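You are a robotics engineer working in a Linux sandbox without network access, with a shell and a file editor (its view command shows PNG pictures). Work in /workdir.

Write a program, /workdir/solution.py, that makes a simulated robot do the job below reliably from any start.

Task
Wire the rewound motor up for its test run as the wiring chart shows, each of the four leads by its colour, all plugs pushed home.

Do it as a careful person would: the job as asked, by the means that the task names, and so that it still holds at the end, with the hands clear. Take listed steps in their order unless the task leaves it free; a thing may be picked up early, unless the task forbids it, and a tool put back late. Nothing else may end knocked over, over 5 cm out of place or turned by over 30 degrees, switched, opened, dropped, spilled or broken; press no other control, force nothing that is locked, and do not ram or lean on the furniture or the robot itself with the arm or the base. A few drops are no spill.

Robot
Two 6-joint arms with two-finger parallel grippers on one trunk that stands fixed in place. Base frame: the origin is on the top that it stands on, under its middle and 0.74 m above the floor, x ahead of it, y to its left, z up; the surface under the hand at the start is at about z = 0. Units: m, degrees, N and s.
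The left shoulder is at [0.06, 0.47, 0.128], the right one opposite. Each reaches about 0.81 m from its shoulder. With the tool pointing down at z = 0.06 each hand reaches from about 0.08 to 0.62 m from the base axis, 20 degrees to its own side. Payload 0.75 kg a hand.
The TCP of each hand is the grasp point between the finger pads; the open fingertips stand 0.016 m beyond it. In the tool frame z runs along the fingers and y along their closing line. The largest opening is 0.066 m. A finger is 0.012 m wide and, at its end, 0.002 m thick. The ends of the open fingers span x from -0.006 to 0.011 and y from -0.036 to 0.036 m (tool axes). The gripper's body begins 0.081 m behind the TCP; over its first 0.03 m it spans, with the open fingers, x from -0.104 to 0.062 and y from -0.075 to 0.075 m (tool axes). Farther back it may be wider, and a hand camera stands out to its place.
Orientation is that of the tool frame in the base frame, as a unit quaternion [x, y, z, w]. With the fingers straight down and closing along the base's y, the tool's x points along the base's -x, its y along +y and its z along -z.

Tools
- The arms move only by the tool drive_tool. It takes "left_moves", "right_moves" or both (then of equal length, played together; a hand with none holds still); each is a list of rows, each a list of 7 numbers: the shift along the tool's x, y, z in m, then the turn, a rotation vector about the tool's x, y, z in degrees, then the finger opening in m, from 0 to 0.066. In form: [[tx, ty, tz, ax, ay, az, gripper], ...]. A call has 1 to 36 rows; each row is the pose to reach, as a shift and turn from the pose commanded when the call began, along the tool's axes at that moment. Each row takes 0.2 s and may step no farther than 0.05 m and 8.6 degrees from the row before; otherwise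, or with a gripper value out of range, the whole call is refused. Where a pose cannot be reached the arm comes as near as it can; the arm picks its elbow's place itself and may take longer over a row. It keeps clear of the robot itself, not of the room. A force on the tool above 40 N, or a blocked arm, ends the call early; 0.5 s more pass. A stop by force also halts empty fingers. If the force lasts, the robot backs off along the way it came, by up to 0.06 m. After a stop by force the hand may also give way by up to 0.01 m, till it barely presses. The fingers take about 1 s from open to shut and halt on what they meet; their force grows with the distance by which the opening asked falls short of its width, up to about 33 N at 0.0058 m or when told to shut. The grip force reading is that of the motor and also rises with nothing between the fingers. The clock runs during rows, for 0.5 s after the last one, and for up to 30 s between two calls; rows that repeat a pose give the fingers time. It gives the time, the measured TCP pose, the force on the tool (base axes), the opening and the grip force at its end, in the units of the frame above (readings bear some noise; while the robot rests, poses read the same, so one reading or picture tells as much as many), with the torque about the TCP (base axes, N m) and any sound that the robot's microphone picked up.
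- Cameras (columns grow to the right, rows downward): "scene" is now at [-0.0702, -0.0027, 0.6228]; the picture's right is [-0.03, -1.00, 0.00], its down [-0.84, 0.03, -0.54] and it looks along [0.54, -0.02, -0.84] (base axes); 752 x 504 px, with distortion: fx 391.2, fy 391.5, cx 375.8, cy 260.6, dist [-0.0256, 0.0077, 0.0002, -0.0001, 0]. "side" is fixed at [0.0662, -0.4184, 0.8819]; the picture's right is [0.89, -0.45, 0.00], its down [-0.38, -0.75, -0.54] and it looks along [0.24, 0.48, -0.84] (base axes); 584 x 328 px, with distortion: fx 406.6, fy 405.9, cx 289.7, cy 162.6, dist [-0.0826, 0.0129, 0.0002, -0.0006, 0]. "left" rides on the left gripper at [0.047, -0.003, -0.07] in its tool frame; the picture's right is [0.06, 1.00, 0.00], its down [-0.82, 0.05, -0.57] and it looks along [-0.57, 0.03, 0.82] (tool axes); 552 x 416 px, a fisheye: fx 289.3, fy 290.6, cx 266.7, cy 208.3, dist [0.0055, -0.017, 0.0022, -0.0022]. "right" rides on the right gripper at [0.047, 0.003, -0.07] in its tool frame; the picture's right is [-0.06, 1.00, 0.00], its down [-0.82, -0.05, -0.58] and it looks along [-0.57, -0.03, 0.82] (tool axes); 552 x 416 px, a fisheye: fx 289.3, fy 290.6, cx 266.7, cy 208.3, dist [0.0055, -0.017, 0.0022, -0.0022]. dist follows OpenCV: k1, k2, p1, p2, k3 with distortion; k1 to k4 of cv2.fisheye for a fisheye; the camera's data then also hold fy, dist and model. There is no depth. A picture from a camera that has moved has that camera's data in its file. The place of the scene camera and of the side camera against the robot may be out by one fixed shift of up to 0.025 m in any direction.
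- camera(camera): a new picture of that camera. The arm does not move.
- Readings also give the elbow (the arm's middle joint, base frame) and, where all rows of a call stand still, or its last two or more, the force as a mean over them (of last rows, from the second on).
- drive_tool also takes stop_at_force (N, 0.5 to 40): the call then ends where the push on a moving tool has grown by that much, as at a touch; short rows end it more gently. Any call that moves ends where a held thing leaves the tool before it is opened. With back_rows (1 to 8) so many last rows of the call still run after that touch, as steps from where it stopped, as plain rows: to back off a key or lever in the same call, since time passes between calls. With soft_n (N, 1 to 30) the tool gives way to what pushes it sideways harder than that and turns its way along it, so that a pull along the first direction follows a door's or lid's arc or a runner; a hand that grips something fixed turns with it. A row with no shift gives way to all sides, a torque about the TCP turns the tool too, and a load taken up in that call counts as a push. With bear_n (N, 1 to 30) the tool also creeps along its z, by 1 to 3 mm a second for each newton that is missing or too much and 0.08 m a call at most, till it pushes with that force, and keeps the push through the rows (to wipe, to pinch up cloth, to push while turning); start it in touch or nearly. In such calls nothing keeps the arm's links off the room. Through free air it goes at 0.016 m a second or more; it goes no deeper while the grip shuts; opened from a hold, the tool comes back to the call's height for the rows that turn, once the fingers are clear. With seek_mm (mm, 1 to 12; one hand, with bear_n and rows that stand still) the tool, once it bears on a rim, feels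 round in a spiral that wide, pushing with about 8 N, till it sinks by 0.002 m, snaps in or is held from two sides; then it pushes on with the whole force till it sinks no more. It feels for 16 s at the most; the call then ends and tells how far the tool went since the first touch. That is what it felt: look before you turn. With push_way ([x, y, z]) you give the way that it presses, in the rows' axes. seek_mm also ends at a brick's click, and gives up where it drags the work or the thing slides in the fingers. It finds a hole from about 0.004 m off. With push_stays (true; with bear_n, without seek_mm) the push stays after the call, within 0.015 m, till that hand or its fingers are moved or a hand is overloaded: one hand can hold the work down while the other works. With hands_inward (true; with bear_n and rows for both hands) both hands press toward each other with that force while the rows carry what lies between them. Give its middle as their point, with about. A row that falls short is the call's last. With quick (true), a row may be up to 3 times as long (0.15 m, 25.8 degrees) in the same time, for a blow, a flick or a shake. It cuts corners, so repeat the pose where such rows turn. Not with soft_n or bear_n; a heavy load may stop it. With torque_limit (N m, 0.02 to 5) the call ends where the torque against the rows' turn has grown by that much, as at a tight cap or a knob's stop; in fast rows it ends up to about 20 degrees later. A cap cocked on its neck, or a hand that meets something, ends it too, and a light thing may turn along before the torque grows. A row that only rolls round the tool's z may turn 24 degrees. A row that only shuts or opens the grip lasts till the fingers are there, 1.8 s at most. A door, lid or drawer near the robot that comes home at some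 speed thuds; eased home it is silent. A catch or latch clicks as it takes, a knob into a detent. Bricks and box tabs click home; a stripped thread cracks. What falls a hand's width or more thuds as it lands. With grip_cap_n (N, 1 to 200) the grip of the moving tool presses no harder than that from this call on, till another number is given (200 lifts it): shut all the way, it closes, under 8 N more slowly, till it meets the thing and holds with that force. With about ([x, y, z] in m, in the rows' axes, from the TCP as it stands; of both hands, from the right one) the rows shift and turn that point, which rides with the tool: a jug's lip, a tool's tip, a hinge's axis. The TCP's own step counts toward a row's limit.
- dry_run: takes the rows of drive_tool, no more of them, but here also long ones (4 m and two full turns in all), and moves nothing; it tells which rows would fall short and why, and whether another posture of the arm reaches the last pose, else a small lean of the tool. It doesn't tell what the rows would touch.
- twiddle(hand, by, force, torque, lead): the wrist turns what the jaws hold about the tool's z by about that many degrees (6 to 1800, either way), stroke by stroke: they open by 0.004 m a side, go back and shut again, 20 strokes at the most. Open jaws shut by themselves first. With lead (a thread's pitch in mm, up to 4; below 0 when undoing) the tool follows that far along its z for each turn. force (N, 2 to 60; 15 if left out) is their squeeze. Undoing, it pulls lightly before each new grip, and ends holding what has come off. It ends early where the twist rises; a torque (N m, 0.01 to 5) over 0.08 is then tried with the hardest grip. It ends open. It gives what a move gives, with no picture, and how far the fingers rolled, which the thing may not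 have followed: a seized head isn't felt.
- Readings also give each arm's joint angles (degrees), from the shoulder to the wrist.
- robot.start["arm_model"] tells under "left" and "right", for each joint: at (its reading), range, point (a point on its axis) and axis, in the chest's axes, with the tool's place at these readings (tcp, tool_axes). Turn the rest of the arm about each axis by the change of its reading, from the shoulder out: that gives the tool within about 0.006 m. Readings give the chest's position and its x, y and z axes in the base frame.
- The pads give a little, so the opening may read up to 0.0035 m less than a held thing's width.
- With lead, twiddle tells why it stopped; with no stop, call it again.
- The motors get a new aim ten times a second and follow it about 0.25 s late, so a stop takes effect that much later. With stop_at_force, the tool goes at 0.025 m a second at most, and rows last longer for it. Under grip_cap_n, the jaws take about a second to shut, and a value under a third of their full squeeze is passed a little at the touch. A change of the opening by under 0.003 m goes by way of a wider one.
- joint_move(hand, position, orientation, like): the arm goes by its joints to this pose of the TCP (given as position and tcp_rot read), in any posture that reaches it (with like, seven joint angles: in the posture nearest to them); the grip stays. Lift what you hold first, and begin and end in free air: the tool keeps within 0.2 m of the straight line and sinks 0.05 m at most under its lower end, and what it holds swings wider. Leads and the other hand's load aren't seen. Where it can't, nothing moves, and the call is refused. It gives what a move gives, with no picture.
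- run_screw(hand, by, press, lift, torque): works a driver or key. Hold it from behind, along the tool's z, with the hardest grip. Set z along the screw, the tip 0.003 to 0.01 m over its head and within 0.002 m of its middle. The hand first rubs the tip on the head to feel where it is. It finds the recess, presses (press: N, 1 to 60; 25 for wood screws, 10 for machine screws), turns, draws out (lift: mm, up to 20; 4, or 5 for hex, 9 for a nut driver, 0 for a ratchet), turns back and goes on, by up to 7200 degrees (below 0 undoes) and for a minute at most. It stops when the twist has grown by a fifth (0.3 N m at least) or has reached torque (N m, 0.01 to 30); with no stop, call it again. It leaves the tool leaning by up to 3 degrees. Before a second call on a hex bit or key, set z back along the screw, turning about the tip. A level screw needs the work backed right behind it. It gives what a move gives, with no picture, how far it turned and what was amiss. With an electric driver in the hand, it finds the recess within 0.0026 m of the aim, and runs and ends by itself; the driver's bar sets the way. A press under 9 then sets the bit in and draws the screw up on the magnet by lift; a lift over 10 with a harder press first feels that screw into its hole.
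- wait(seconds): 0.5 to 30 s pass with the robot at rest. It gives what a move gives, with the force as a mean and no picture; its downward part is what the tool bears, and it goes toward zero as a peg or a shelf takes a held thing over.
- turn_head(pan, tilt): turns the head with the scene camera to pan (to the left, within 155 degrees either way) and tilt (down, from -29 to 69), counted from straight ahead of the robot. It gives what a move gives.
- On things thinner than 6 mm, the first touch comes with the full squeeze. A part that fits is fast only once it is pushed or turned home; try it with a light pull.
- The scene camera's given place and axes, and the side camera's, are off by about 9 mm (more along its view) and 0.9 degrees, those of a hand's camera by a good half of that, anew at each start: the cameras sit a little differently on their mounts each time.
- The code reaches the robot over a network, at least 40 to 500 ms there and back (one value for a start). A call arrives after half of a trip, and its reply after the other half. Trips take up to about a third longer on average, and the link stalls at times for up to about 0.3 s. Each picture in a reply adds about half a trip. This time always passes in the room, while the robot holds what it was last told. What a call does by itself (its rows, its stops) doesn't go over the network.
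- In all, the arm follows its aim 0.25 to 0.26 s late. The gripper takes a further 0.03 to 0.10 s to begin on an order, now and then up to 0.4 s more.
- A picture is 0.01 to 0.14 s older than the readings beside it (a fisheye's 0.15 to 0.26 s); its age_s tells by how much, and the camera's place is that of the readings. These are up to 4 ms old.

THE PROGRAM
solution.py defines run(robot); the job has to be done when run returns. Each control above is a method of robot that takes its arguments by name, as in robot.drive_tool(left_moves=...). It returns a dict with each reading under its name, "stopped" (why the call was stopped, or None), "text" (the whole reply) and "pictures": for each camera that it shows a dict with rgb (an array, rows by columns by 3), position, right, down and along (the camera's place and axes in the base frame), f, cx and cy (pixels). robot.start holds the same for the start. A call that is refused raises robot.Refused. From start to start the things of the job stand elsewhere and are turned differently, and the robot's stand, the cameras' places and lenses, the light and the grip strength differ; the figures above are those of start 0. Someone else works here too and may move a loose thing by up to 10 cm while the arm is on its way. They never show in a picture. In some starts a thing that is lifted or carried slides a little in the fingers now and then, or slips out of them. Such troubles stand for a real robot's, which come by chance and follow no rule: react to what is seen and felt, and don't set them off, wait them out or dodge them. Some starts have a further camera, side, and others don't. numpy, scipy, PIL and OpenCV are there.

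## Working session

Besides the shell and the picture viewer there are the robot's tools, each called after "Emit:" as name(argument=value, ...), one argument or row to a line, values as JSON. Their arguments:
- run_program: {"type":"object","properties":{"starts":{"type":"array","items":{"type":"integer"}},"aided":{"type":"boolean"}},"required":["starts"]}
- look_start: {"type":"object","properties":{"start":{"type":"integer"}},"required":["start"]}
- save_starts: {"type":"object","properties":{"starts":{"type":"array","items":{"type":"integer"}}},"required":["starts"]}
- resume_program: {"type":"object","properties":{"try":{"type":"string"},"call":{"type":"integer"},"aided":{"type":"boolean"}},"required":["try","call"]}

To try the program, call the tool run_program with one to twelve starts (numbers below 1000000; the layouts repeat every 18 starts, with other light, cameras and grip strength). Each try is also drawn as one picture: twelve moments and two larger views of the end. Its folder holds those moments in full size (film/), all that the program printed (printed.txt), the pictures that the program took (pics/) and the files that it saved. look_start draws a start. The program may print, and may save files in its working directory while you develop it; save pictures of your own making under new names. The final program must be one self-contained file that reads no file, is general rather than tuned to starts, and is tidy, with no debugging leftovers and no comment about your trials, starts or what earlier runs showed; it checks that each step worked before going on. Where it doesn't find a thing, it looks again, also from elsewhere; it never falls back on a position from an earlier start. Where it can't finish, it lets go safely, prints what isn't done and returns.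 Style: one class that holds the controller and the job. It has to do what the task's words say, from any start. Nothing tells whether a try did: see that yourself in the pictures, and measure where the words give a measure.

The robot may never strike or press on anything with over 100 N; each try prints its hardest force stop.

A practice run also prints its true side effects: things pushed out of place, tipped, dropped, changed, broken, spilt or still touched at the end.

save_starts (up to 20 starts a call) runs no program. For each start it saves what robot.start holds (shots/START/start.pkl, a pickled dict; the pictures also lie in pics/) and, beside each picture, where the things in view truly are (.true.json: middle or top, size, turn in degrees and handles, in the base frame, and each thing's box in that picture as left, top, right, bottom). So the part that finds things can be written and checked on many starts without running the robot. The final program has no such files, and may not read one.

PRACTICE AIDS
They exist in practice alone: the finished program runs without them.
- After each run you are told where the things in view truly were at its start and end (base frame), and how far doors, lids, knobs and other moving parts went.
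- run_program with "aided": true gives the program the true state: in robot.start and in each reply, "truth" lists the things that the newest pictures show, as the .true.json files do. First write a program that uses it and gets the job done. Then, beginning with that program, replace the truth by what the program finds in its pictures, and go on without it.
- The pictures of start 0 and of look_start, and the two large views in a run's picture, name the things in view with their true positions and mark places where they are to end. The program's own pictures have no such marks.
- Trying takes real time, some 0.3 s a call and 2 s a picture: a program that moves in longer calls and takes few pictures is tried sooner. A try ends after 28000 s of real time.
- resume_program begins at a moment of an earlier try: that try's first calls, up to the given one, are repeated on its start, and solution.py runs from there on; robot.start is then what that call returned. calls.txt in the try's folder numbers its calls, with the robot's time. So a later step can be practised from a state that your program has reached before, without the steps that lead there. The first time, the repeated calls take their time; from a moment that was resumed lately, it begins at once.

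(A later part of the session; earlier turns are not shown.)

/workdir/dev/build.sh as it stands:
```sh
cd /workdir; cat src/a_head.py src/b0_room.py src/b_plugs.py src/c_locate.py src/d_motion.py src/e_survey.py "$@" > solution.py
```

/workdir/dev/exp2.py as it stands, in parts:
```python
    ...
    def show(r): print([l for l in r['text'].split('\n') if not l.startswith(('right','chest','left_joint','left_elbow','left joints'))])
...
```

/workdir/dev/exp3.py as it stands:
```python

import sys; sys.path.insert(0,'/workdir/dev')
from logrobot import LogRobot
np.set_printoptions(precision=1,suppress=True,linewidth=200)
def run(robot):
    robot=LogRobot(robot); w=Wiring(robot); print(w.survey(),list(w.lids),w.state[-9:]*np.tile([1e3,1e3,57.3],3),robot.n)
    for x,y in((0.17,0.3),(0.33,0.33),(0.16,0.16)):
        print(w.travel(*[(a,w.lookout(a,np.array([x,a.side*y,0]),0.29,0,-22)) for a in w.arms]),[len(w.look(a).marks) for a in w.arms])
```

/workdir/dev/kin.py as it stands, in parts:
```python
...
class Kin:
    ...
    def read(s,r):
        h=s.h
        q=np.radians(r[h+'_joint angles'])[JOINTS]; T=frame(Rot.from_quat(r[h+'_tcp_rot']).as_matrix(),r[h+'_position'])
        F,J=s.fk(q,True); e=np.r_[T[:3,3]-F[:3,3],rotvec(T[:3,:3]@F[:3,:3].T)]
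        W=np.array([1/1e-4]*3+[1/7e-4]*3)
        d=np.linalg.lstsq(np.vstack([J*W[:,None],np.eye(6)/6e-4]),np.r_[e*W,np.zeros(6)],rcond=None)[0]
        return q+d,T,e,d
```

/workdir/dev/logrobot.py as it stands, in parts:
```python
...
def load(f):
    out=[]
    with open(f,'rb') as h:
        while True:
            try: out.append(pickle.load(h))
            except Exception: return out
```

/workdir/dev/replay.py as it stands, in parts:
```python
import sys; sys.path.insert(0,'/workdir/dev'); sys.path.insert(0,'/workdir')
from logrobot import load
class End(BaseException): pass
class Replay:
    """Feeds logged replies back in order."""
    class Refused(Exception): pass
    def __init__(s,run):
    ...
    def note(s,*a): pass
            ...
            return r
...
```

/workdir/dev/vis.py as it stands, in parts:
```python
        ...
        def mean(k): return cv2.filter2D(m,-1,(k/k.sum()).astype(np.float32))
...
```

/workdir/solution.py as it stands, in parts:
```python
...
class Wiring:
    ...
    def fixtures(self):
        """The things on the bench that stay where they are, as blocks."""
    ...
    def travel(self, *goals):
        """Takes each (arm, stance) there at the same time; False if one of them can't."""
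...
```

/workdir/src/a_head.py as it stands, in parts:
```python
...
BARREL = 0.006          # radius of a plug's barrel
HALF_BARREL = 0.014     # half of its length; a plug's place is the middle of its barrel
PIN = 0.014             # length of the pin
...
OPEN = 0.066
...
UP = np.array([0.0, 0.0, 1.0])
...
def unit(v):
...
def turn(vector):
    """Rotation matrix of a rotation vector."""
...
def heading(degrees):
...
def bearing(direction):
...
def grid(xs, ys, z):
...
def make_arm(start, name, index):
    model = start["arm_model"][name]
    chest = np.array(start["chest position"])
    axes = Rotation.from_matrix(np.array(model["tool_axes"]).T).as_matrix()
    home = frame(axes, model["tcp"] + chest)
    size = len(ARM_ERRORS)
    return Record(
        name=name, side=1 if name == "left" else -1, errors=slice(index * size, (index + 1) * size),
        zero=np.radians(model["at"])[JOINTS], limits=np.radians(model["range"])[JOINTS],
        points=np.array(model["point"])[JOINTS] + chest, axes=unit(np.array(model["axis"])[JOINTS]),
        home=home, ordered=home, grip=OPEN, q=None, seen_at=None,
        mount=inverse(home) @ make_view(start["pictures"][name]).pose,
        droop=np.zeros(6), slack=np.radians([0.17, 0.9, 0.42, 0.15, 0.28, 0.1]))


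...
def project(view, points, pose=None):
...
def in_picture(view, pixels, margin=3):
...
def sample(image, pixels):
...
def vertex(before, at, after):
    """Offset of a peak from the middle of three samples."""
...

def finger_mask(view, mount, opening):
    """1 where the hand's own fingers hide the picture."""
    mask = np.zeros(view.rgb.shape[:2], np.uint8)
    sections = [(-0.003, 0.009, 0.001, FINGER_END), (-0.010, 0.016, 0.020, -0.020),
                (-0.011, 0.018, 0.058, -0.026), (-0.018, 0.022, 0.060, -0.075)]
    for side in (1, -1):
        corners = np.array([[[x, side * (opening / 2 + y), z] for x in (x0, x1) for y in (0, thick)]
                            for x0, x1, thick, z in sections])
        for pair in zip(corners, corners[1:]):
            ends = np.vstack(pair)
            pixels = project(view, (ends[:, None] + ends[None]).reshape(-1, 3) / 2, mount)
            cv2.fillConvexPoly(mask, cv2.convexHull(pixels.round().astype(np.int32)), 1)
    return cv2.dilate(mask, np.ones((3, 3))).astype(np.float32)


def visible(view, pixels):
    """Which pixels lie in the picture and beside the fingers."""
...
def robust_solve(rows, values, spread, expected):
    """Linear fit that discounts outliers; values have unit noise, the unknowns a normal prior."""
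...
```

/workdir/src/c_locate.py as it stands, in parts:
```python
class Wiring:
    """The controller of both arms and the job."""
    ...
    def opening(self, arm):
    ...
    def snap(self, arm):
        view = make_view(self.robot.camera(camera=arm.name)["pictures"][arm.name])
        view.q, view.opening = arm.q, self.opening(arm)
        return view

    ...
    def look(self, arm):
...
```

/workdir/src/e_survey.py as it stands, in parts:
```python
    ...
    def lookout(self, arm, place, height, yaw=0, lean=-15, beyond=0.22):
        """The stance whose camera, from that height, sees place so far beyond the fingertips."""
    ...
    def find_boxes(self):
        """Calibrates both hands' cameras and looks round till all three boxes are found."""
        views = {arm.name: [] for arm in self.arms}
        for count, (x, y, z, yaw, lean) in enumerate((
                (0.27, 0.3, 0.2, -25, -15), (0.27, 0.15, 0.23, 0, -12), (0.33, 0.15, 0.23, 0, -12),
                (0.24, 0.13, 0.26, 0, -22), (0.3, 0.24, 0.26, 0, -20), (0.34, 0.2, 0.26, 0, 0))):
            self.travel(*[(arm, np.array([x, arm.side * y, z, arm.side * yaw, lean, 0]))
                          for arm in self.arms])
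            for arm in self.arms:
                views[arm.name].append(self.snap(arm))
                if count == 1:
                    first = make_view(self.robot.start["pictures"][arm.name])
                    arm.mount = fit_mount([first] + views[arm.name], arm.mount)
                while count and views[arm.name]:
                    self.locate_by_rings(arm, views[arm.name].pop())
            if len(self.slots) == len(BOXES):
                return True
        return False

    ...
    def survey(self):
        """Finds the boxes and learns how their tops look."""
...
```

View /workdir/v/m3.png

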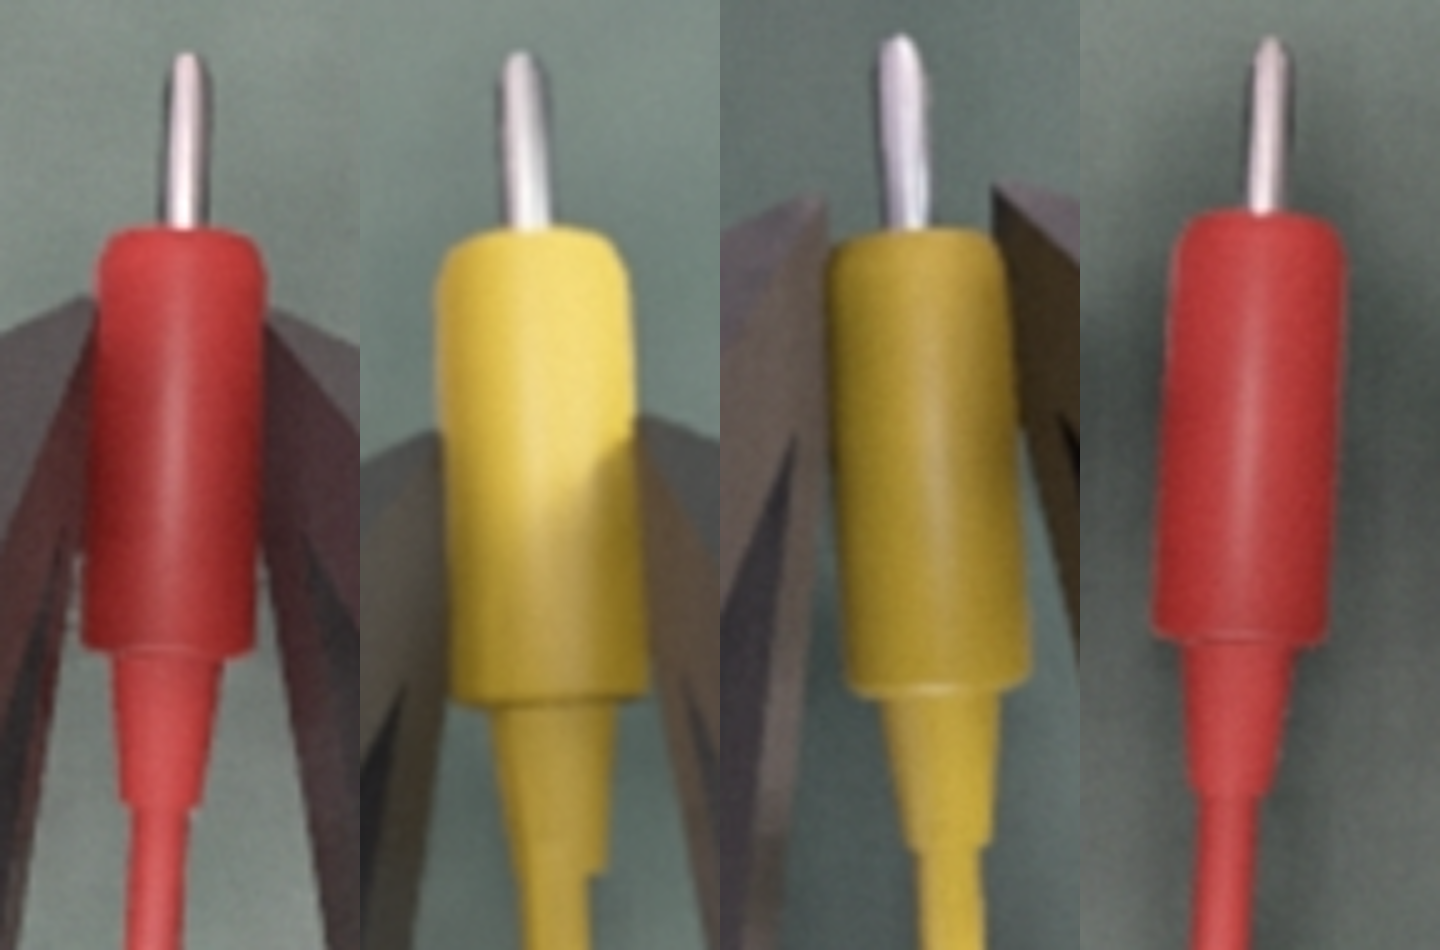

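```bash
cd /workdir && cat > src/b_plugs.py <<'E'

# ------------------------------------------------------------------------------------- plugs

def tint(view, colour):
    """How much each pixel of a picture looks like a lead of this colour."""
    r, g, b = np.moveaxis(np.log(cv2.GaussianBlur(view.rgb, (0, 0), 0.6) * view.balance + 12), -1, 0)
    hues = {"red": r - np.maximum(g, b) - 0.7 * abs(g - b) - 0.1,
            "yellow": np.minimum(r, g) - b - 0.5 * abs(r - g) - 0.05,
            "blue": 1.6 * (b - np.maximum(r, g) - 0.08)}
    if colour in hues:
        return np.clip(hues[colour], 0, 0.8)
    return np.minimum(r + b - 2 * g, 0.1) - g - 4 * np.maximum(np.max(list(hues.values()), 0), 0)


def block_mask(view, blocks, level):
    """1 where the parts of blocks above that level hide the picture."""
    mask = np.zeros(view.rgb.shape[:2], np.uint8)
    spokes = np.array([heading(a) for a in range(10, 360, 20)])
    for x, y, cos, sin, deep, wide, radius, top in blocks:
        if level - 0.003 < top < 0.17 and max(deep, wide) < 0.2:
            rim = np.sign(spokes) * [deep, wide, 0] + spokes * radius
            rim = rim @ [[cos, sin, 0], [-sin, cos, 0], UP] + [x, y, 0]
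            pixels = project(view, np.vstack([rim + (level - BARREL) * UP, rim + top * UP]))
            if in_picture(view, pixels).any():
                cv2.fillConvexPoly(mask, cv2.convexHull(pixels.round().astype(np.int32)), 1)
    return mask


def find_plugs(view, colour, plane, hidden, turns=range(0, 360, 10)):
    """Plugs that lie in a plane, given as a grid of points 1 mm apart; the best match first."""
    pixels = project(view, plane)
    seen = (in_picture(view, pixels) & (sample(hidden, pixels) < 0.5)).astype(np.float32)
    flat = sample(tint(view, colour), pixels)
    light = np.log(sample(view.rgb, pixels).min(-1) + 12)
    thick, broad = (cv2.morphologyEx(flat, cv2.MORPH_OPEN, cv2.getStructuringElement(
        cv2.MORPH_ELLIPSE, (size, size))) for size in (7, 29))
    blobs = cv2.erode(((thick - broad > 0.22) * seen)[::2, ::2], np.ones((2, 2)))
    cells = 2.0 * np.argwhere(blobs)[:6000]
    if not len(cells):
        return []
    # The parts of a plug and of the ground round it, in mm along and across it, and if they show.
    length = range(-11, 12, 3)
    parts = [(length[:4], (-3.5, 0, 3.5), 1), (length[4:], (-3.5, 0, 3.5), 1),
             ((-17, -20, -23), (-0.7, 0.7), 1), (length, (-9,), 0), (length, (9,), 0),
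             ((-19, -22), (-6, 6), 0), ((18, 21, 25), (-4.5, 4.5), 0), ((18, 20, 22, 24), (0,), 0)]
    spots = [np.array([(u, v) for u in us for v in vs], float) for us, vs, _ in parts]
    member = np.repeat(np.eye(len(parts)), [len(spot) for spot in spots], 0)
    wanted, spots = member @ [part[2] for part in parts], np.vstack(spots)
    scores = []
    for angle in turns:
        at = (cells[:, None] + spots @ turn(UP * np.radians(angle))[:2, :2].T)[..., ::-1]
        value, weight = sample(flat, at), sample(seen, at) + 1e-4
        means = (value * weight) @ member / (weight @ member)
        ground = np.median(means[:, 3:7], 1)
        contrast = np.maximum(means[:, :2].mean(1) - ground, 0.35)
        share = np.clip(((value - ground[:, None]) / contrast[:, None] - 0.2) / 0.55, 0, 1)
        wrong = (abs(share - wanted) * weight + (0.2 + 0.3 * wanted) * (1 - weight)) @ member / member.sum(0)
        shine = np.diff((sample(light, at) @ member / member.sum(0))[:, -2:])[:, 0]
        scores.append(1 - np.linalg.norm(wrong, axis=1) - 0.2 * np.clip(1 - shine / 0.15, 0, 1))
    angles, scores = np.array(turns)[np.argmax(scores, 0)], np.max(scores, 0)
    axes = unit(np.array([plane[1, 0], plane[0, 1]]) - plane[0, 0])
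    plugs = []
    while scores.max() > 0.25:
        best = scores.argmax()
        near = np.linalg.norm(cells - cells[best], axis=1)
        weight = np.exp((scores - scores[best]) / 0.04) * (near < 5)
        plugs.append(Record(colour=colour, score=scores[best], axis=heading(angles[best])[:2] @ axes,
                            place=plane[0, 0] + 0.001 * weight @ cells / weight.sum() @ axes))
        scores[near < 11.5] = -1
    return plugs


def plug_outline(place, axis, eye):
    """Points on a plug's outline as seen from eye, the pin's tip last, and their outward ways."""
    ahead = (eye - place) @ axis
    facing = eye - place - ahead * axis
    distance, facing = np.linalg.norm(facing), unit(facing)
    across = np.cross(axis, facing)
    points, ways = [], []
    flanks = [(s, BARREL) for s in np.linspace(-0.0125, 0.01, 9)]
    for along, radius in flanks + [(-0.0165, 0.0036), (-0.0195, 0.0033), (-0.0225, 0.0029)]:
        for side in (1, -1):
            ways.append(unit(side * across + facing * radius / distance))
            points.append(place + along * axis + radius * ways[-1])
    for along, radius, spots in ((HALF_BARREL, 0.0047, (-0.65, -0.5, -0.2, 0.2, 0.5, 0.65)),
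                                 (-HALF_BARREL, 0.0058, (-0.87, -0.8, 0.8, 0.87)),
                                 (HALF_BARREL + PIN, 0.0006, (0,))):
        far = -1 if ahead / along > 1 else 1
        for spot in spots:
            ways.append(np.sign(along) * axis)
            points.append(place + along * axis
                          + radius * (spot * across + far * np.sqrt(1 - spot ** 2) * facing))
    return np.array(points), np.array(ways)


def find_edges(view, hue, pixels, ways, reach):
    """How far out along ways a plug's edge truly lies from each pixel, and how sharply it shows."""
    steps = np.arange(-reach - 2, reach + 2.1, 0.5)
    at = pixels[:, None] + ways[:, None] * steps[:, None]
    rgb, hue = (np.gradient(cv2.GaussianBlur(sample(image, at), (9, 1), 1.5, borderType=cv2.BORDER_REPLICATE), axis=1)
                for image in (view.rgb, hue))
    hue[-1] = rgb[-1].sum(-1)
    sharp = np.linalg.norm(rgb, axis=-1)
    best = (sharp * np.clip(-hue / 0.02, 0, 1))[:, 4:-4].argmax(1) + 4
    three = [sharp[np.arange(len(best)), best + k] for k in (-1, 0, 1)]
    found = (three[1] >= np.maximum(three[0], three[2])) & (hue[np.arange(len(best)), best] < 0)
    return steps[best] + 0.5 * vertex(*three), np.clip(three[1] / 4 - 0.25, 0, 1) * found


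def fit_plug(view, plug, shifts, swings):
    """Fits a plug's outline to a picture. shifts and swings say, as vectors, how it may be off."""
    hue = tint(view, plug.colour)
    freedom = np.array([np.r_[shift, 0, 0, 0] for shift in shifts]
                       + [np.r_[0, 0, 0, swing] for swing in swings])

    def placed(amounts):
        twist = amounts @ freedom
        return plug.place + twist[:3], turn(twist[3:]) @ plug.axis

    def outline(amounts):
        points, ways = plug_outline(*placed(amounts), view.pose[:3, 3])
        pixels = project(view, points)
        return pixels, unit(project(view, points + 1e-4 * ways) - pixels)

    amounts = np.zeros(len(freedom))
    scale = view.focal[0] / np.linalg.norm(plug.place - view.pose[:3, 3])
    for reach in (round(2 + 0.0012 * scale), 2.5, 1.5):
        pixels, ways = outline(amounts)
        offsets, sharp = find_edges(view, hue, pixels, ways, reach)
        weight = sharp * in_picture(view, pixels) / 0.35
        rates = [((outline(amounts + step)[0] - pixels) * ways).sum(1) / 1e-3
                 for step in np.eye(len(amounts)) * 1e-3]
        rows = np.transpose(rates + [np.full(len(pixels), 0.4)])
        fit, misfit = robust_solve(rows * weight[:, None], offsets * weight,
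                                   np.ones(len(amounts) + 1), np.r_[-amounts, 0])
        amounts = amounts + fit[:-1]
    place, axis = placed(amounts)
    agree = (sharp > 0.2) & (abs(offsets - rows @ fit) < 0.9)
    return Record(colour=plug.colour, place=place, axis=axis, score=plug.score, agree=agree,
                  pixels=outline(amounts)[0], misfit=offsets - rows @ fit, bias=fit[-1] * 0.4)

E
python3 - <<'E'
s=open('/workdir/src/c_locate.py').read()
s=s.replace('''        view.q, view.opening = arm.q, self.opening(arm)
''','''        view.q, view.opening, view.balance = arm.q, self.opening(arm), arm.balance
''')
open('/workdir/src/c_locate.py','w').write(s)
s=open('/workdir/src/a_head.py').read()
s=s.replace('q=None, seen_at=None,','q=None, seen_at=None, balance=None,')
s=s.replace('''def finger_mask(''','''def white_balance(views, mount):
    """Gains that give the hand's grey fingers, and so all else, their true colours."""
    grey = np.mean([view.rgb[finger_mask(view, mount, OPEN) > 0].mean(0) for view in views], 0)
    return grey.mean() / grey


def finger_mask(''')
open('/workdir/src/a_head.py','w').write(s)
s=open('/workdir/src/e_survey.py').read()
s=s.replace('''arm.mount)
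                while count''','''arm.mount)
                    arm.balance = white_balance(views[arm.name], arm.mount)
                while count''')
s+='''    def lying_plugs(self, view, colour, middle, reach, level=BARREL):
        """The plugs of that colour which a picture shows lying within reach of a place."""
        steps = np.arange(-reach, reach, 0.001)
        hidden = np.maximum(view.fingers, block_mask(view, self.fixtures(), level))
        plugs = find_plugs(view, colour, grid(middle[0] + steps, middle[1] + steps, level), hidden)
        return [fit_plug(view, plug, np.diag([0.003, 0.003, 0.0005]), [0.15 * UP]) for plug in plugs[:5]]

'''
open('/workdir/src/e_survey.py','w').write(s)
E
sh dev/build.sh dev/exp3.py
cat > dev/t17.py <<'E'
from replay import *
from solution import *
import pickle,os,time
np.set_printoptions(precision=1,suppress=True,linewidth=200)
if not os.path.exists('v/look.pkl'):
    D=[]
    for s in (19,20,21,22,25,26,29,32):
        r=Replay(f'008_start{s}'); w=Wiring(r); w.survey(); V=[]
        T={tuple(t['centre']):t for l in r.L for t in l[2].get('truth') or [] if 'plug' in t['name']}
        for x,y in((0.17,0.3),(0.33,0.33),(0.16,0.16)):
            w.travel(*[(a,w.lookout(a,np.array([x,a.side*y,0]),0.29,0,-22)) for a in w.arms]); V+=[(a.name,w.look(a)) for a in w.arms]
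        w.robot=None; D.append((s,w,V,list(T.values()))); print([a.balance*100 for a in w.arms])
    pickle.dump(D,open('v/look.pkl','wb'))
D=pickle.load(open('v/look.pkl','rb'))
t0=time.time();n=0
for s,w,V,T in D:
    for k,(name,v) in enumerate(V):
        for c in (('red','black') if name=='left' else ('yellow','blue','black')):
            P=w.lying_plugs(v,c,v.pose[:3,3]+[.06,0,0],0.25); n+=1; out=[]; used=[]
            for p in P:
                t=min((t for t in T if c in t['name']),key=lambda t:np.linalg.norm(t['centre']-p.place)); d=(p.place+.002*p.axis-t['centre'])*1e3; da=(bearing(p.axis)-t['yaw']+90+180)%360-180
                ok=np.linalg.norm(d)<16 and abs(da)<20; used.append(t if ok else None)
                out.append(f"{p.score:.2f}/{p.agree.mean():.2f} "+(f"{d[:2]} {da:.0f}" if ok else f"FALSE {p.place*1e3} px{project(v,p.place)}"))
            for t in T:
                if c in t['name'] and t not in used:
                    px=project(v,np.array([t['centre']+heading(t['yaw']-90)*u for u in(-.02,0,.02)]))
                    if visible(v,px).all() and abs(t['centre']-v.pose[:3,3]-[.06,0,0])[:2].max()<.22: out.append(f"MISS px{px[1]}")
            if out: print(s,k,c,' | '.join(out))
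print((time.time()-t0)/n)
E
rm -f v/look.pkl; python3 dev/t17.py
```

```text
[array([ 96.8, 100.4, 103. ], dtype=float32), array([ 96.6, 101.3, 102.2], dtype=float32)]
[array([ 99.9, 101.3,  98.9], dtype=float32), array([102.7, 101. ,  96.5], dtype=float32)]
[array([100.4,  99.3, 100.3], dtype=float32), array([102.2, 100.5,  97.5], dtype=float32)]
[array([ 90.3, 103.3, 108.1], dtype=float32), array([ 95.4, 102.3, 102.6], dtype=float32)]
[array([ 96.4, 101.2, 102.7], dtype=float32), array([ 96.7, 102.1, 101.4], dtype=float32)]
[array([ 93.7, 100.7, 106.4], dtype=float32), array([ 91.4, 103. , 107. ], dtype=float32)]
[array([103.6,  99.4,  97.2], dtype=float32), array([ 96.7, 100.1, 103.4], dtype=float32)]
[array([101.4, 101.2,  97.5], dtype=float32), array([102.8, 102. ,  95.6], dtype=float32)]
19 0 red 0.95/0.89 [2.9 2.4] -1 | 0.84/0.89 [3.1 2.4] -1
19 0 black 0.95/0.94 [2.7 3.1] -0 | 0.91/0.97 [2.7 3.6] -0 | 0.48/0.46 FALSE [230.6 519.4   6. ] px[455.1 165.1] | 0.48/0.51 FALSE [289.2 258.6   6. ] px[221.9 202.8] | 0.40/0.46 FALSE [227.6 206.2   6. ] px[172.7 140.3]
19 1 yellow 1.00/1.00 [1.3 2.6] -0 | 0.35/0.37 FALSE [ 421.  -411.7    6. ] px[182.4 316.7] | 0.27/0.40 FALSE [ 427.5 -388.     6. ] px[202.  321.7] | 0.27/0.31 FALSE [ 426.5 -404.9    6. ] px[188.5 320.7]
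19 1 blue 1.00/0.91 [1.3 3.2] 1 | 1.00/1.00 [1.6 2.2] 1
19 1 black 0.35/0.31 FALSE [ 275.7 -222.7    6. ] px[345.7 187.3] | 0.29/0.40 FALSE [ 343.9 -219.8    6.1] px[347.4 250.8]
19 2 red 1.00/1.00 [4.4 1.2] -0 | 1.00/0.97 [4.7 1.3] -1 | 0.30/0.51 FALSE [333.2 267.8   6. ] px[200.   87.5] | 0.25/0.51 FALSE [317.4 228.7   6. ] px[163.9  73.3]
19 2 black 0.54/0.43 FALSE [243.6 204.    5.9] px[150.1  11.5] | 0.53/0.37 FALSE [538.2 214.5   6. ] px[152.2 278.3] | 0.50/0.46 FALSE [290.9 250.8   6. ] px[186.9  48. ] | 0.41/0.46 FALSE [243.4 246.5   6. ] px[187.9   7.7] | 0.39/0.40 FALSE [252.7 241.4   6. ] px[182.1  15.5]
19 3 yellow 1.00/0.89 [-3.   2.1] -0 | 1.00/0.89 [-2.8  2.3] -0
19 3 black 0.52/0.37 FALSE [ 361.9 -202.4    6. ] px[389.7 118.9] | 0.44/0.40 FALSE [ 536.1 -206.6    6. ] px[383.5 279.3] | 0.40/0.40 FALSE [ 273.6 -223.     6. ] px[362.9  36. ] | 0.38/0.57 FALSE [ 364.1 -156.5    6. ] px[427.7 122.2] | 0.32/0.20 FALSE [ 264.1 -223.2    6. ] px[361.5  27.9]
19 4 red 0.95/0.97 [3.7 0.5] 0 | 0.42/0.60 [ 9.4 -1.9] -2 | 0.31/0.46 FALSE [315.8 230.2   6. ] px[326.  239.9]
19 4 black 0.88/1.00 [3.4 1.4] -1 | 0.86/0.97 [3.5 1.8] -1 | 0.43/0.26 FALSE [289.1 250.3   6. ] px[346.9 216.5] | 0.36/0.51 FALSE [236.5 244.3   5.9] px[346.7 166.3] | 0.33/0.46 FALSE [506.8  30.    5.9] px[161.  360.3]
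19 5 yellow 0.32/0.74 [-1.9  2. ] -0
19 5 blue 1.00/1.00 [-0.8  1.8] -0 | 0.93/0.97 [-1.4  2.7] 1
19 5 black 0.32/0.43 FALSE [  97.  -366.9    6.1] px[87.4 56.7]
20 0 red 0.95/1.00 [-3.7  1.8] -0 | 0.92/1.00 [-4.2  1.4] -0 | 0.49/0.46 FALSE [157.8 233.8   6. ] px[208.7  73.5]
20 0 black 0.88/0.94 [-4.7  1.9] 0 | 0.57/0.37 FALSE [260.5 239.5   6. ] px[208.7 175.9] | 0.41/0.43 FALSE [241.4 216.8   6. ] px[187.3 156. ] | 0.34/0.29 FALSE [375.5 238.9   6. ] px[207.4 279.8] | 0.34/0.17 FALSE [307.4 243.4   6. ] px[211.4 221.3] | MISS px[266.4 157.3]
20 1 yellow 1.00/1.00 [-2.3  2.5] 0 | 1.00/1.00 [-1.7  2.4] 0 | 0.34/0.40 FALSE [ 429.  -295.7    6. ] px[278.2 322. ] | 0.32/0.29 FALSE [ 433.2 -277.5    5.9] px[293.8 324.2] | 0.26/0.29 FALSE [ 432.  -268.5    5.9] px[301.5 322.9]
20 1 blue 0.95/0.74 [-1.5  1. ] 2 | 0.92/0.60 [-2.3  1.1] 1 | 0.38/0.37 FALSE [ 153.7 -165.     6. ] px[393.2  69.7] | 0.31/0.11 FALSE [243.9 -51.5   6. ] px[479.  157.7] | 0.31/0.43 FALSE [ 136.3 -129.8    6. ] px[420.5  57.6]
20 1 black 0.32/0.49 FALSE [ 242.7 -111.1    6. ] px[440.  155.2] | 0.32/0.34 FALSE [235.8 -49.2   5.9] px[480.5 150.9] | 0.31/0.34 FALSE [ 125.5 -148.1    6. ] px[404.7  46.3] | 0.29/0.29 FALSE [ 140.5 -184.9    6. ] px[374.5  56.3]
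20 2 red 0.37/0.40 FALSE [246.1 296.    6. ] px[246.2  12. ]
20 2 black 0.50/0.46 FALSE [265.2 238.9   6. ] px[188.9  28.3] | 0.39/0.31 FALSE [317.7 244.1   6. ] px[188.2  75.8] | 0.33/0.37 [10.8 -3.7] -0 | 0.29/0.17 FALSE [383.4 241.3   6. ] px[180.9 140.8] | 0.29/0.31 FALSE [306.8 239.    6. ] px[184.4  65.6]
20 3 yellow 1.00/1.00 [-1.9  2.6] 0 | 0.90/1.00 [-2.5  2.5] 1
20 4 red 0.99/1.00 [-2.2  0.9] 1 | 0.98/1.00 [-2.8  0.5] 1 | 0.30/0.46 FALSE [162.  233.6   6. ] px[347.8  98.6] | 0.26/0.46 FALSE [137.6 270.2   6. ] px[381.9  81.1]
20 4 black 0.43/0.57 [-6.6  1.9] -2 | 0.41/0.43 FALSE [501.   91.2   6. ] px[205.2 368.8] | 0.40/0.46 FALSE [242.5 209.6   6. ] px[318.8 176.1] | 0.38/0.26 FALSE [392.8 278.6   6. ] px[360.1 307.5] | 0.34/0.29 FALSE [229.9 -15.3   5.9] px[107.  155.3]
20 5 yellow 0.57/0.37 FALSE [ 430.8 -292.2    6. ] px[167.2 325.5] | 0.41/0.29 FALSE [ 331.4 -273.8    6. ] px[165.6 252.4] | 0.38/0.20 FALSE [ 396.7 -312.     6. ] px[147. 302.] | 0.34/0.34 FALSE [ 415.7 -308.7    6. ] px[152.7 314.9] | 0.31/0.34 FALSE [ 375.2 -258.1    5.9] px[184.9 287.7]
20 5 blue 0.96/1.00 [-1.5  1.4] 0 | 0.90/0.97 [-1.3  1.3] 1 | 0.26/0.49 FALSE [ 131.  -129.8    6. ] px[288.6  49.9]
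20 5 black 0.52/0.57 FALSE [504.  -22.9   6. ] px[376.5 359.9] | 0.35/0.40 FALSE [ 333.9 -181.     6. ] px[248.9 252.6] | 0.34/0.43 FALSE [443.7 -45.7   6. ] px[366.  327.7] | 0.32/0.37 FALSE [ 241.9 -145.2    6. ] px[279.1 162. ] | 0.26/0.43 FALSE [ 245.  -111.6    6. ] px[313.5 163.7]
21 0 red 0.95/0.77 [-0.4 12.1] -0 | 0.94/0.80 [ 0.6 12.9] -2 | 0.27/0.40 FALSE [374.2 266.2   6. ] px[223.  278.5]
21 0 black 0.92/0.97 [-2.3 12.1] -1 | 0.50/0.54 FALSE [262.1 242.6   5.9] px[201.2 176.3] | 0.43/0.31 FALSE [445.9 357.2   6. ] px[298.1 332.5] | 0.35/0.46 FALSE [284.4 376.4   6. ] px[330.3 204.1] | 0.35/0.29 FALSE [432.6 379.3   6. ] px[317.1 323.9]
21 1 yellow 0.90/1.00 [5.1 0.2] 1 | 0.87/1.00 [ 4.3 -0.8] 1 | 0.31/0.40 [-2.6 -5.7] 1
21 1 blue 0.98/0.80 [2.4 1.3] -1 | 0.91/0.66 [ 2.4 -0.2] 3 | 0.57/0.37 FALSE [ 217.  -128.9    6. ] px[417.3 126.2] | 0.36/0.31 FALSE [ 213.5 -123.2    6. ] px[421.6 123.2] | 0.34/0.43 FALSE [ 160.5 -126.5    6. ] px[415.8  74.6]
21 1 black 0.28/0.51 FALSE [ 535.9 -203.4    6.1] px[341.7 374.7] | 0.25/0.31 FALSE [141.  -97.8   6. ] px[435.6  60.7]
21 2 red 1.00/1.00 [2.6 4.8] -0 | 1.00/1.00 [2.8 5. ] 0 | 0.36/0.46 FALSE [376.3 299.4   6. ] px[228.6 136.5] | 0.36/0.51 FALSE [380.7 257.4   6. ] px[186.7 140. ]
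21 2 black 0.88/0.91 [0.7 6.4] -1 | 0.82/0.97 [0.5 5.1] 0 | 0.40/0.31 FALSE [369.8 244.3   6. ] px[174.7 129.1] | 0.40/0.40 FALSE [542.5 219.    5.9] px[156.3 286.2] | 0.38/0.26 FALSE [385.6 242.6   6. ] px[172.5 144.8]
21 3 black 0.45/0.60 FALSE [ 367.7 -105.9    6. ] px[453.7 118.5] | 0.45/0.29 FALSE [ 534.7 -202.9    6. ] px[375.  271.1] | 0.36/0.46 FALSE [ 368.5 -145.8    6. ] px[424.6 117.4] | 0.30/0.40 FALSE [ 269.6 -173.2    6. ] px[392.5  27.3]
21 4 red 0.85/0.57 [2.3 4.6] -1 | 0.33/0.37 FALSE [378.8 257.3   6. ] px[338.6 286.2] | 0.33/0.26 FALSE [380.4 300.7   6. ] px[373.1 287. ]
21 4 black 0.28/0.69 FALSE [433.5 315.7   5.9] px[375.  323.1] | 0.28/0.43 FALSE [521.6 195.7   6.1] px[275.5 375.5]
21 5 yellow 0.86/0.94 [4.3 1.6] 1 | 0.84/0.97 [4.2 2.4] 0 | 0.30/0.40 FALSE [ 310.7 -245.3    5.9] px[182.7 229. ]
21 5 blue 1.00/1.00 [2.5 2.5] -1 | 1.00/0.94 [3.3 2.7] -1 | 0.58/0.34 FALSE [ 217.1 -125.1    6. ] px[291.7 129.1] | 0.35/0.29 FALSE [ 212.  -118.1    6. ] px[298.5 123.5]
21 5 black 0.52/0.49 FALSE [ 242.7 -145.5    6. ] px[272.4 156.7] | 0.41/0.49 FALSE [ 110.6 -368.5    6. ] px[74.2 67.2] | 0.33/0.37 FALSE [509.  -14.6   6. ] px[380.7 357.3]
22 0 red 1.00/0.97 [0.1 3.6] 1 | 0.87/1.00 [0.3 3.7] 2 | 0.29/0.49 FALSE [186.9 286.3   5.9] px[265.9 106.6]
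22 0 black 0.55/0.43 FALSE [273.1 383.9   6. ] px[354.6 198.4] | 0.50/0.46 FALSE [312.1 399.4   6. ] px[363.5 234.6] | 0.43/0.43 FALSE [498.6 211.1   6. ] px[196.7 360.4] | 0.43/0.29 FALSE [304.2 366.9   6. ] px[336.1 226.5] | 0.36/0.29 FALSE [374.  381.4   6. ] px[340.2 285.4]
22 1 yellow 1.00/1.00 [8.2 3.9] 0 | 1.00/1.00 [7.5 4. ] 0 | 0.41/0.34 FALSE [ 372.7 -308.7    6. ] px[264.4 284.4] | 0.28/0.26 FALSE [ 360.9 -324.5    6. ] px[249.4 275.2]
22 1 blue 1.00/0.74 [5.3 2.4] 2 | 1.00/0.71 [5.6 2.1] 2 | 0.62/0.57 FALSE [ 175.9 -131.8    5.9] px[422.1  98.3] | 0.36/0.11 FALSE [ 207.8 -176.3    6. ] px[386.4 126.3] | 0.34/0.34 FALSE [113.  -88.2   6.1] px[448.4  48.9]
22 1 black 0.48/0.40 FALSE [208.6 -45.5   6.1] px[482.  133.2] | 0.46/0.34 FALSE [ 105.3 -146.3    6. ] px[404.   35.1] | 0.44/0.46 FALSE [ 195.8 -147.7    6. ] px[410.3 115.9] | 0.38/0.40 FALSE [  96.4 -104.6    6. ] px[434.8  33.5] | 0.35/0.40 FALSE [239.5 -45.8   6. ] px[481.7 159.3]
22 2 black 0.85/0.89 [-2.4  4.3] -0 | 0.76/0.89 [-1.2  4.2] 1 | 0.42/0.63 FALSE [262.9 394.    6. ] px[342.4  33.9] | 0.39/0.57 FALSE [266.5 430.2   6. ] px[375.2  42.9] | 0.32/0.34 FALSE [311.5 361.8   6. ] px[309.8  74. ]
22 3 yellow 0.39/0.23 FALSE [ 238.3 -357.9    6. ] px[227.9   7.8]
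22 3 black 0.32/0.51 FALSE [ 319.3 -103.9    5.9] px[461.6  88.2]
22 4 red 1.00/0.86 [-0.8  4.1] 2 | 0.81/0.94 [-0.7  4. ] 2 | 0.37/0.54 FALSE [183.8 326.8   6. ] px[427.5 129.3] | 0.31/0.43 FALSE [185.9 286.7   6. ] px[396.3 125.7]
22 4 black 0.36/0.40 FALSE [196.9 217.8   6. ] px[333.5 128.2] | 0.36/0.34 FALSE [171.  315.4   6. ] px[419.7 116.1] | 0.30/0.43 FALSE [501.5  32.4   6. ] px[166.  361.7]
22 5 yellow 1.00/1.00 [7.2 4.3] 0 | 0.99/1.00 [7.7 4.3] 1 | 0.39/0.23 FALSE [ 345.2 -270.1    6. ] px[169.2 266.1] | 0.34/0.29 FALSE [ 326.4 -272.9    6. ] px[164.4 250.8] | 0.30/0.31 FALSE [ 373.3 -290.2    5.9] px[157.9 287.3]
22 5 blue 1.00/0.97 [4.2 3.5] -1 | 1.00/0.94 [4.8 3.2] -0 | 0.51/0.31 FALSE [ 175.1 -129.6    6. ] px[288.7  99.3] | 0.31/0.29 FALSE [ 178.8 -141.2    6. ] px[277.  103.4] | 0.29/0.49 FALSE [ 127.2 -127.4    6. ] px[288.4  53. ]
22 5 black 0.39/0.49 FALSE [ 194.5 -144.4    6. ] px[274.5 119.3]
25 0 red 0.84/0.97 [-0.7 -0.6] -0 | 0.82/0.97 [ 0.1 -0.9] 0 | 0.42/0.46 FALSE [166.1 220.4   6. ] px[193.4  94.6] | 0.30/0.54 FALSE [143.4 186.3   6. ] px[163.2  74.2]
25 0 black 0.76/0.83 [-1.6  0.2] 1 | 0.74/0.91 [-1.7  0.7] 1 | 0.42/0.23 FALSE [242.4 210.8   6. ] px[181.5 169.8] | 0.42/0.46 FALSE [517.  120.    6.1] px[133.2 365.5] | 0.40/0.37 FALSE [263.5 264.4   6. ] px[232.8 192.4]
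25 1 yellow 0.99/0.97 [4.6 2.7] 1 | 0.96/0.97 [4.8 2.9] 0 | 0.41/0.34 FALSE [ 496.1 -248.6    6. ] px[323.1 362.9] | 0.30/0.34 FALSE [ 495.1 -242.9    5.9] px[327.4 361.9] | 0.30/0.29 FALSE [ 493.1 -268.4    6. ] px[308.1 362.6]
25 1 blue 0.90/0.80 [2.6 3. ] -1 | 0.85/0.80 [2.8 3.1] -1
25 2 black 0.58/0.49 [8.5 5.3] 1 | 0.42/0.34 FALSE [232.  302.2   6. ] px[247.7   8. ] | 0.34/0.43 FALSE [259.4 308.5   5.9] px[252.3  31.3] | 0.31/0.40 FALSE [214.9 569.1   5.9] px[469.   38.7] | 0.29/0.14 FALSE [266.5 238.9   6. ] px[183.7  38.6]
25 3 yellow 1.00/1.00 [1.8 2.9] 0 | 1.00/0.97 [1.7 3. ] 0 | 0.26/0.46 FALSE [ 353.2 -321.3    6. ] px[275.6 111. ]
25 3 blue 1.00/0.69 [1.2 2.1] -0 | 0.99/0.66 [1.4 2.4] 0 | 0.39/0.49 FALSE [ 297.  -219.3    6. ] px[372.4  56.1] | 0.38/0.29 FALSE [ 321.4 -249.     6. ] px[346.7  77.8]
25 3 black 0.48/0.40 FALSE [ 537.8 -234.4    5.9] px[361.8 282.1] | 0.30/0.43 FALSE [ 601.5 -160.7    6. ] px[411.8 319.4]
25 4 red 0.95/0.94 [-1.   0.1] 1 | 0.93/0.94 [-0.4  0.2] 1 | 0.51/0.57 FALSE [144.2 186.4   6. ] px[298.3  79.7] | 0.35/0.54 FALSE [164.5 222.5   6. ] px[333.2 102.9]
25 4 black 0.78/0.83 [-2.   0.9] -1 | 0.75/0.86 [-1.5  0.5] 1 | 0.49/0.49 FALSE [231.7 254.    6. ] px[358.2 171.6] | 0.49/0.17 FALSE [244.4 208.7   6. ] px[314.6 181.1] | 0.44/0.43 FALSE [237.2  87.1   6. ] px[194.2 168.7]
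25 5 yellow 0.64/0.29 FALSE [ 378.7 -294.4    5.9] px[163.4 292.2] | 0.60/0.29 FALSE [ 426.  -318.3    6.1] px[154.1 323.3] | 0.47/0.37 FALSE [ 492.9 -247.3    5.9] px[214.7 364.2] | 0.42/0.26 FALSE [ 457.2 -224.7    6. ] px[227.9 345.1] | 0.39/0.31 FALSE [ 436.7 -237.9    5.9] px[215.4 332.5]
25 5 blue 0.90/0.94 [1.5 1.8] 0 | 0.88/0.94 [1.4 2.3] -2 | 0.37/0.43 FALSE [ 296.6 -219.1    6. ] px[216.7 223.7]
25 5 black 0.39/0.46 FALSE [509.3 -24.7   5.8] px[377.2 362.3] | 0.37/0.26 FALSE [ 244.7 -110.1    6. ] px[320.8 168.2] | 0.25/0.26 FALSE [ 307.5 -246.8    6. ] px[192.6 234.5]
26 0 red 0.89/0.89 [-12.7   6.8] 1 | 0.86/0.80 FALSE [298.3 324.4   5.9] px[285.8 208.4] | 0.39/0.49 FALSE [320.2 286.9   6. ] px[247.5 227.1] | MISS px[277.5 220.2]
26 0 black 0.86/0.97 [-14.9   4.1] 0 | 0.86/1.00 FALSE [158.1 335.4   5.9] px[307.   69.9] | 0.49/0.26 FALSE [291.5 286.4   6. ] px[248.5 199.5] | 0.45/0.31 FALSE [320.6 299.8   6. ] px[260.2 228.2] | 0.42/0.46 FALSE [169.4 293.6   6. ] px[263.8  77. ] | MISS px[301.8  82.7]
26 1 yellow 0.97/0.97 [-1.4  6. ] 2 | 0.88/0.94 [-2.9  6.6] 2 | 0.38/0.40 FALSE [ 452.4 -371.8    5.9] px[212.5 337.6] | 0.32/0.31 FALSE [ 459.5 -357.     5.9] px[225.  342.3] | 0.31/0.37 FALSE [ 460.2 -347.     5.9] px[233.  342.9]
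26 1 blue 1.00/0.74 [-5.3  3.5] 1 | 0.96/0.86 [-4.7  3.1] 0 | 0.34/0.37 FALSE [ 150.2 -189.8    6. ] px[366.4  64.1] | 0.33/0.40 FALSE [ 127.9 -225.8    6. ] px[330.3  42.3]
26 1 black 0.47/0.46 FALSE [ 482.  -186.4    5.9] px[360.8 348.8] | 0.47/0.40 FALSE [228.9 -45.6   6. ] px[479.5 144.4] | 0.35/0.37 FALSE [195.9 -46.6   6. ] px[478.3 116.3] | 0.33/0.54 FALSE [ 185.  -107.6    6. ] px[437.4 101.9] | 0.25/0.37 FALSE [ 185.8 -146.7    6. ] px[406.9  99.9]
26 2 red 0.78/0.86 [-12.1   5. ] 2 | 0.69/0.83 [-13.8   5. ] 0
26 2 black 0.92/1.00 [-14.6   2.6] 1 | 0.86/1.00 [-13.7   2.7] 0 | 0.45/0.26 FALSE [322.5 303.5   6. ] px[259.9 231. ] | 0.40/0.43 FALSE [309.6 293.    6. ] px[250.3 218.2] | 0.37/0.37 FALSE [296.2 285.8   6. ] px[243.9 204.9]
26 3 yellow 0.89/0.91 [-4.7  8.2] 2 | 0.78/0.89 [-3.4  7.6] 2 | 0.37/0.46 FALSE [ 314.5 -299.5    6. ] px[286.5  59.4]
26 3 black 0.37/0.51 FALSE [ 678.5 -167.2    6.1] px[393.9 356.9]
26 4 black 0.97/0.91 [-13.4   3.5] -0 | 0.96/1.00 [-14.4   3.7] -0 | 0.43/0.34 FALSE [220.  339.1   6. ] px[426.5 156.5] | 0.33/0.26 FALSE [181.7 218.8   6. ] px[326.5 104.9] | 0.32/0.49 FALSE [169.8  14.1   6. ] px[129.6  86.5]
26 5 blue 1.00/0.69 [-4.   2.8] -0 | 1.00/0.83 [-4.8  3.3] 0
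26 5 black 0.58/0.46 FALSE [531.2  12.5   6.1] px[393.3 366.5] | 0.47/0.37 FALSE [ 519.9 -151.4    5.9] px[279.6 374.1] | 0.46/0.51 FALSE [ 187. -152.    6.] px[265.3 104.5] | 0.35/0.46 FALSE [394.4 -38.7   6. ] px[372.  290.5] | 0.35/0.54 FALSE [ 186.6 -101.5    6. ] px[317.1 102.3]
29 0 red 0.94/0.86 [-8.2  4.1] 2 | 0.91/0.69 [-7.5  4.6] 1 | 0.44/0.57 FALSE [218.  111.4   6. ] px[ 98.8 131.7] | 0.35/0.46 FALSE [169.1 103.2   6. ] px[95.  88.6] | 0.33/0.29 FALSE [162.9  66.    5.9] px[70.5 86.9]
29 0 black 0.99/1.00 [-7.5  5.7] -0 | 0.79/0.97 [-8.6  5.6] -1 | 0.38/0.63 FALSE [522.4 262.7   5.8] px[231.1 371.6] | 0.36/0.26 FALSE [155.7  72.4   6.1] px[75.  80.3] | 0.36/0.57 FALSE [337.  317.1   6. ] px[281.6 248. ]
29 1 yellow 0.95/0.94 [-3.3  2.3] -0 | 0.89/0.91 [-2.4  2.6] 0 | 0.29/0.49 FALSE [ 383.9 -387.6    6. ] px[202.7 290.8] | 0.27/0.29 FALSE [ 491.3 -360.6    6. ] px[235.9 360.9] | 0.25/0.34 FALSE [ 521.  -415.9    6.1] px[199.  374.5]
29 1 blue 1.00/0.94 [-3.1  2.2] -1 | 1.00/0.91 [-3.1  2. ] -1 | 0.29/0.54 FALSE [ 153.5 -276.1    6. ] px[292.8  68. ]
29 1 black 0.55/0.54 FALSE [ 271.9 -274.     6. ] px[301.1 187.1] | 0.43/0.43 FALSE [ 459.9 -133.5    5.9] px[409.4 328.5] | 0.38/0.37 FALSE [ 450.1 -138.8    5.9] px[407.1 323.1] | 0.35/0.34 FALSE [ 343.7 -274.1    6. ] px[302.8 254.7] | 0.35/0.49 FALSE [ 436.4 -143.2    6. ] px[405.8 314.9]
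29 2 red 0.53/0.54 FALSE [222.7 111.8   5.9] px[93.2  9.2]
29 2 black 0.61/0.66 FALSE [576.3 195.8   6. ] px[148.4 303.8] | 0.47/0.51 FALSE [532.1 259.7   6. ] px[197.7 276.8] | 0.42/0.43 FALSE [208.8 574.6   6. ] px[472.8  30.7] | 0.37/0.49 FALSE [389.3 113.2   6. ] px[ 78.4 144.6] | 0.36/0.40 FALSE [222.6  88.1   6. ] px[78.2 13.1]
29 3 yellow 0.99/1.00 [-3.4  3. ] 0 | 0.81/0.91 [-3.8  3.4] 0 | 0.42/0.40 FALSE [ 543.9 -399.2    6. ] px[215.7 289.7] | 0.32/0.49 FALSE [ 385.6 -387.     6. ] px[211.3 144. ] | 0.30/0.31 FALSE [ 547.2 -381.     5.9] px[231.8 292. ]
29 3 black 0.55/0.60 FALSE [ 269.  -270.1    6. ] px[321.2  25.6] | 0.54/0.49 FALSE [ 362.1 -245.6    6. ] px[352.4 113.2] | 0.51/0.51 FALSE [ 361.3 -201.4    5.9] px[392.8 113.1] | 0.37/0.40 FALSE [ 302.1 -115.3    6.1] px[454.5  66.4] | 0.36/0.40 FALSE [ 359.3 -257.1    6. ] px[341.1 110.4]
29 4 red 1.00/1.00 [-7.1  1.7] -0 | 0.95/1.00 [-6.8  1.2] 1 | 0.46/0.46 FALSE [219.4 107.5   6. ] px[212.7 130.9] | 0.35/0.46 FALSE [222.5 116.7   6. ] px[221.9 134.3]
29 4 black 0.93/1.00 [-7.3  3.1] -0 | 0.82/1.00 [-8.3  3.3] -0 | 0.46/0.49 FALSE [502.2 -18.4   5.9] px[126.1 347.4] | 0.45/0.57 FALSE [185.1 297.4   6. ] px[399.3 113.9] | 0.44/0.54 FALSE [199.2 257.6   6. ] px[364.1 122. ]
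29 5 blue 1.00/1.00 [-3.2  2.4] 1 | 1.00/1.00 [-3.6  2.1] 1 | 0.28/0.57 FALSE [ 140.6 -314.3    6. ] px[120.6  79.9]
29 5 black 0.33/0.54 FALSE [223.6  86.5   6. ] px[479.6 141.5] | 0.29/0.29 FALSE [ 133.9 -300.7    6. ] px[131.2  71.5]
32 0 red 0.92/0.94 [-4.2  1.7] 1 | 0.86/0.91 [-4.6  1.5] 1 | 0.44/0.54 FALSE [191.8 292.7   6. ] px[262.2 100.5] | 0.31/0.43 FALSE [174.2 331.9   6. ] px[303.2  85.6]
32 0 black 0.50/0.37 FALSE [240.6 212.2   6. ] px[179.7 147.8] | 0.40/0.60 FALSE [233.4  87.9   6. ] px[ 79.3 143.1] | 0.39/0.77 [-4.7  2.2] 0 | 0.29/0.31 FALSE [315.3 401.2   5.9] px[358.  227.8] | 0.29/0.57 FALSE [505.  225.4   6. ] px[200.4 358.5]
32 1 yellow 0.91/0.94 [3.  2.9] 0 | 0.89/0.97 [2.9 3.1] 1 | 0.38/0.40 FALSE [ 256.1 -287.6    6. ] px[270.2 153. ] | 0.29/0.34 FALSE [ 418.1 -281.1    5.9] px[282.1 300. ] | 0.27/0.46 FALSE [ 261.2 -329.6    6. ] px[228.  160.4]
32 1 blue 1.00/0.66 [1.5 3.1] 1 | 1.00/0.63 [1.7 2.3] 1 | 0.35/0.17 FALSE [ 230.7 -130.3    5.9] px[417.6 127.5] | 0.35/0.40 FALSE [ 184.4 -117.5    6. ] px[425.7  85.9] | 0.30/0.31 FALSE [ 201.7 -155.4    6. ] px[396.   98.9]
32 1 black 0.48/0.37 FALSE [553.1 -98.9   6. ] px[408.3 365.5] | 0.42/0.60 FALSE [ 554.8 -135.5    6.2] px[385.4 370.8] | 0.40/0.37 FALSE [ 165.5 -133.6    6. ] px[411.5  67.5] | 0.35/0.51 FALSE [ 513.7 -177.1    5.9] px[361.8 354.2] | 0.35/0.31 FALSE [ 176.1 -174.9    6. ] px[377.2  73.7]
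32 2 red 0.45/0.37 FALSE [617.5 173.2   6. ] px[130.3 325.8] | 0.26/0.31 FALSE [624.9 166.7   6. ] px[126.9 329.5]
32 2 black 0.91/1.00 [-2.4  2.2] -0 | 0.68/0.86 [-2.6  1.3] 1 | 0.40/0.46 FALSE [577.6 187.3   6. ] px[135.5 301. ] | 0.36/0.54 FALSE [215.5 565.5   6.2] px[460.9  25.1] | 0.34/0.26 FALSE [396.  485.7   6. ] px[405.7 160.1]
32 3 yellow 0.53/0.40 FALSE [ 265.9 -328.7    6. ] px[255.9   7.1] | 0.44/0.26 FALSE [ 268.1 -287.5    6. ] px[297.    7.7] | 0.39/0.20 FALSE [ 278.7 -283.4    6. ] px[301.7  16.5]
32 3 blue 0.41/0.37 FALSE [ 260.  -178.8    6. ] px[396.1   9.1]
32 3 black 0.33/0.46 FALSE [ 640.9 -185.7    6. ] px[383.9 334.8]
32 4 red 0.80/0.89 [-2.5  1.3] 3 | 0.77/0.94 [-2.3  1.5] 2 | 0.30/0.54 FALSE [175.9 330.    6. ] px[420.5 113.5] | 0.26/0.49 FALSE [195.1 292.    6. ] px[389.5 126. ]
32 4 black 0.58/0.51 FALSE [237.8 -23.9   6. ] px[ 93.6 154.8] | 0.52/0.51 FALSE [505.1  95.7   6. ] px[203.4 364.8] | 0.46/0.40 FALSE [502.  219.3   5.9] px[296.5 366.9] | 0.45/0.37 FALSE [511.4 109.2   6.1] px[213.7 369. ] | 0.40/0.26 FALSE [233.5  86.3   6. ] px[187.  150.3]
32 5 yellow 0.50/0.37 FALSE [ 418.4 -298.4    6. ] px[152.9 303.3] | 0.45/0.43 FALSE [ 378.6 -312.7    6. ] px[135.9 274. ] | 0.35/0.37 FALSE [ 399.9 -315.4    6.1] px[137.6 289.6] | 0.29/0.37 FALSE [ 422.8 -288.8    5.9] px[160.6 306.7] | 0.27/0.43 FALSE [ 304.7 -276.7    5.9] px[152.9 212.7]
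32 5 blue 0.98/0.86 [2.4 1.6] 1 | 0.95/0.89 [3.3 1.3] 1 | 0.46/0.34 FALSE [ 242.9 -157.4    6. ] px[260.1 146.6] | 0.44/0.37 FALSE [ 246.6 -169.1    6. ] px[248.4 150.9] | 0.30/0.51 FALSE [ 186.  -117.1    6. ] px[298.9  87.6]
32 5 black 0.56/0.49 FALSE [509.8 -14.7   6. ] px[376.8 353.3] | 0.48/0.60 FALSE [234.3  79.9   6. ] px[467.7 140.4] | 0.45/0.51 FALSE [ 247.7 -110.9    6. ] px[307.7 149.8] | 0.44/0.46 FALSE [ 338.8 -179.9    6. ] px[243.1 241. ] | 0.40/0.49 FALSE [ 537.7 -187.9    5.9] px[249.1 376.5]
0.11644989252090454
```

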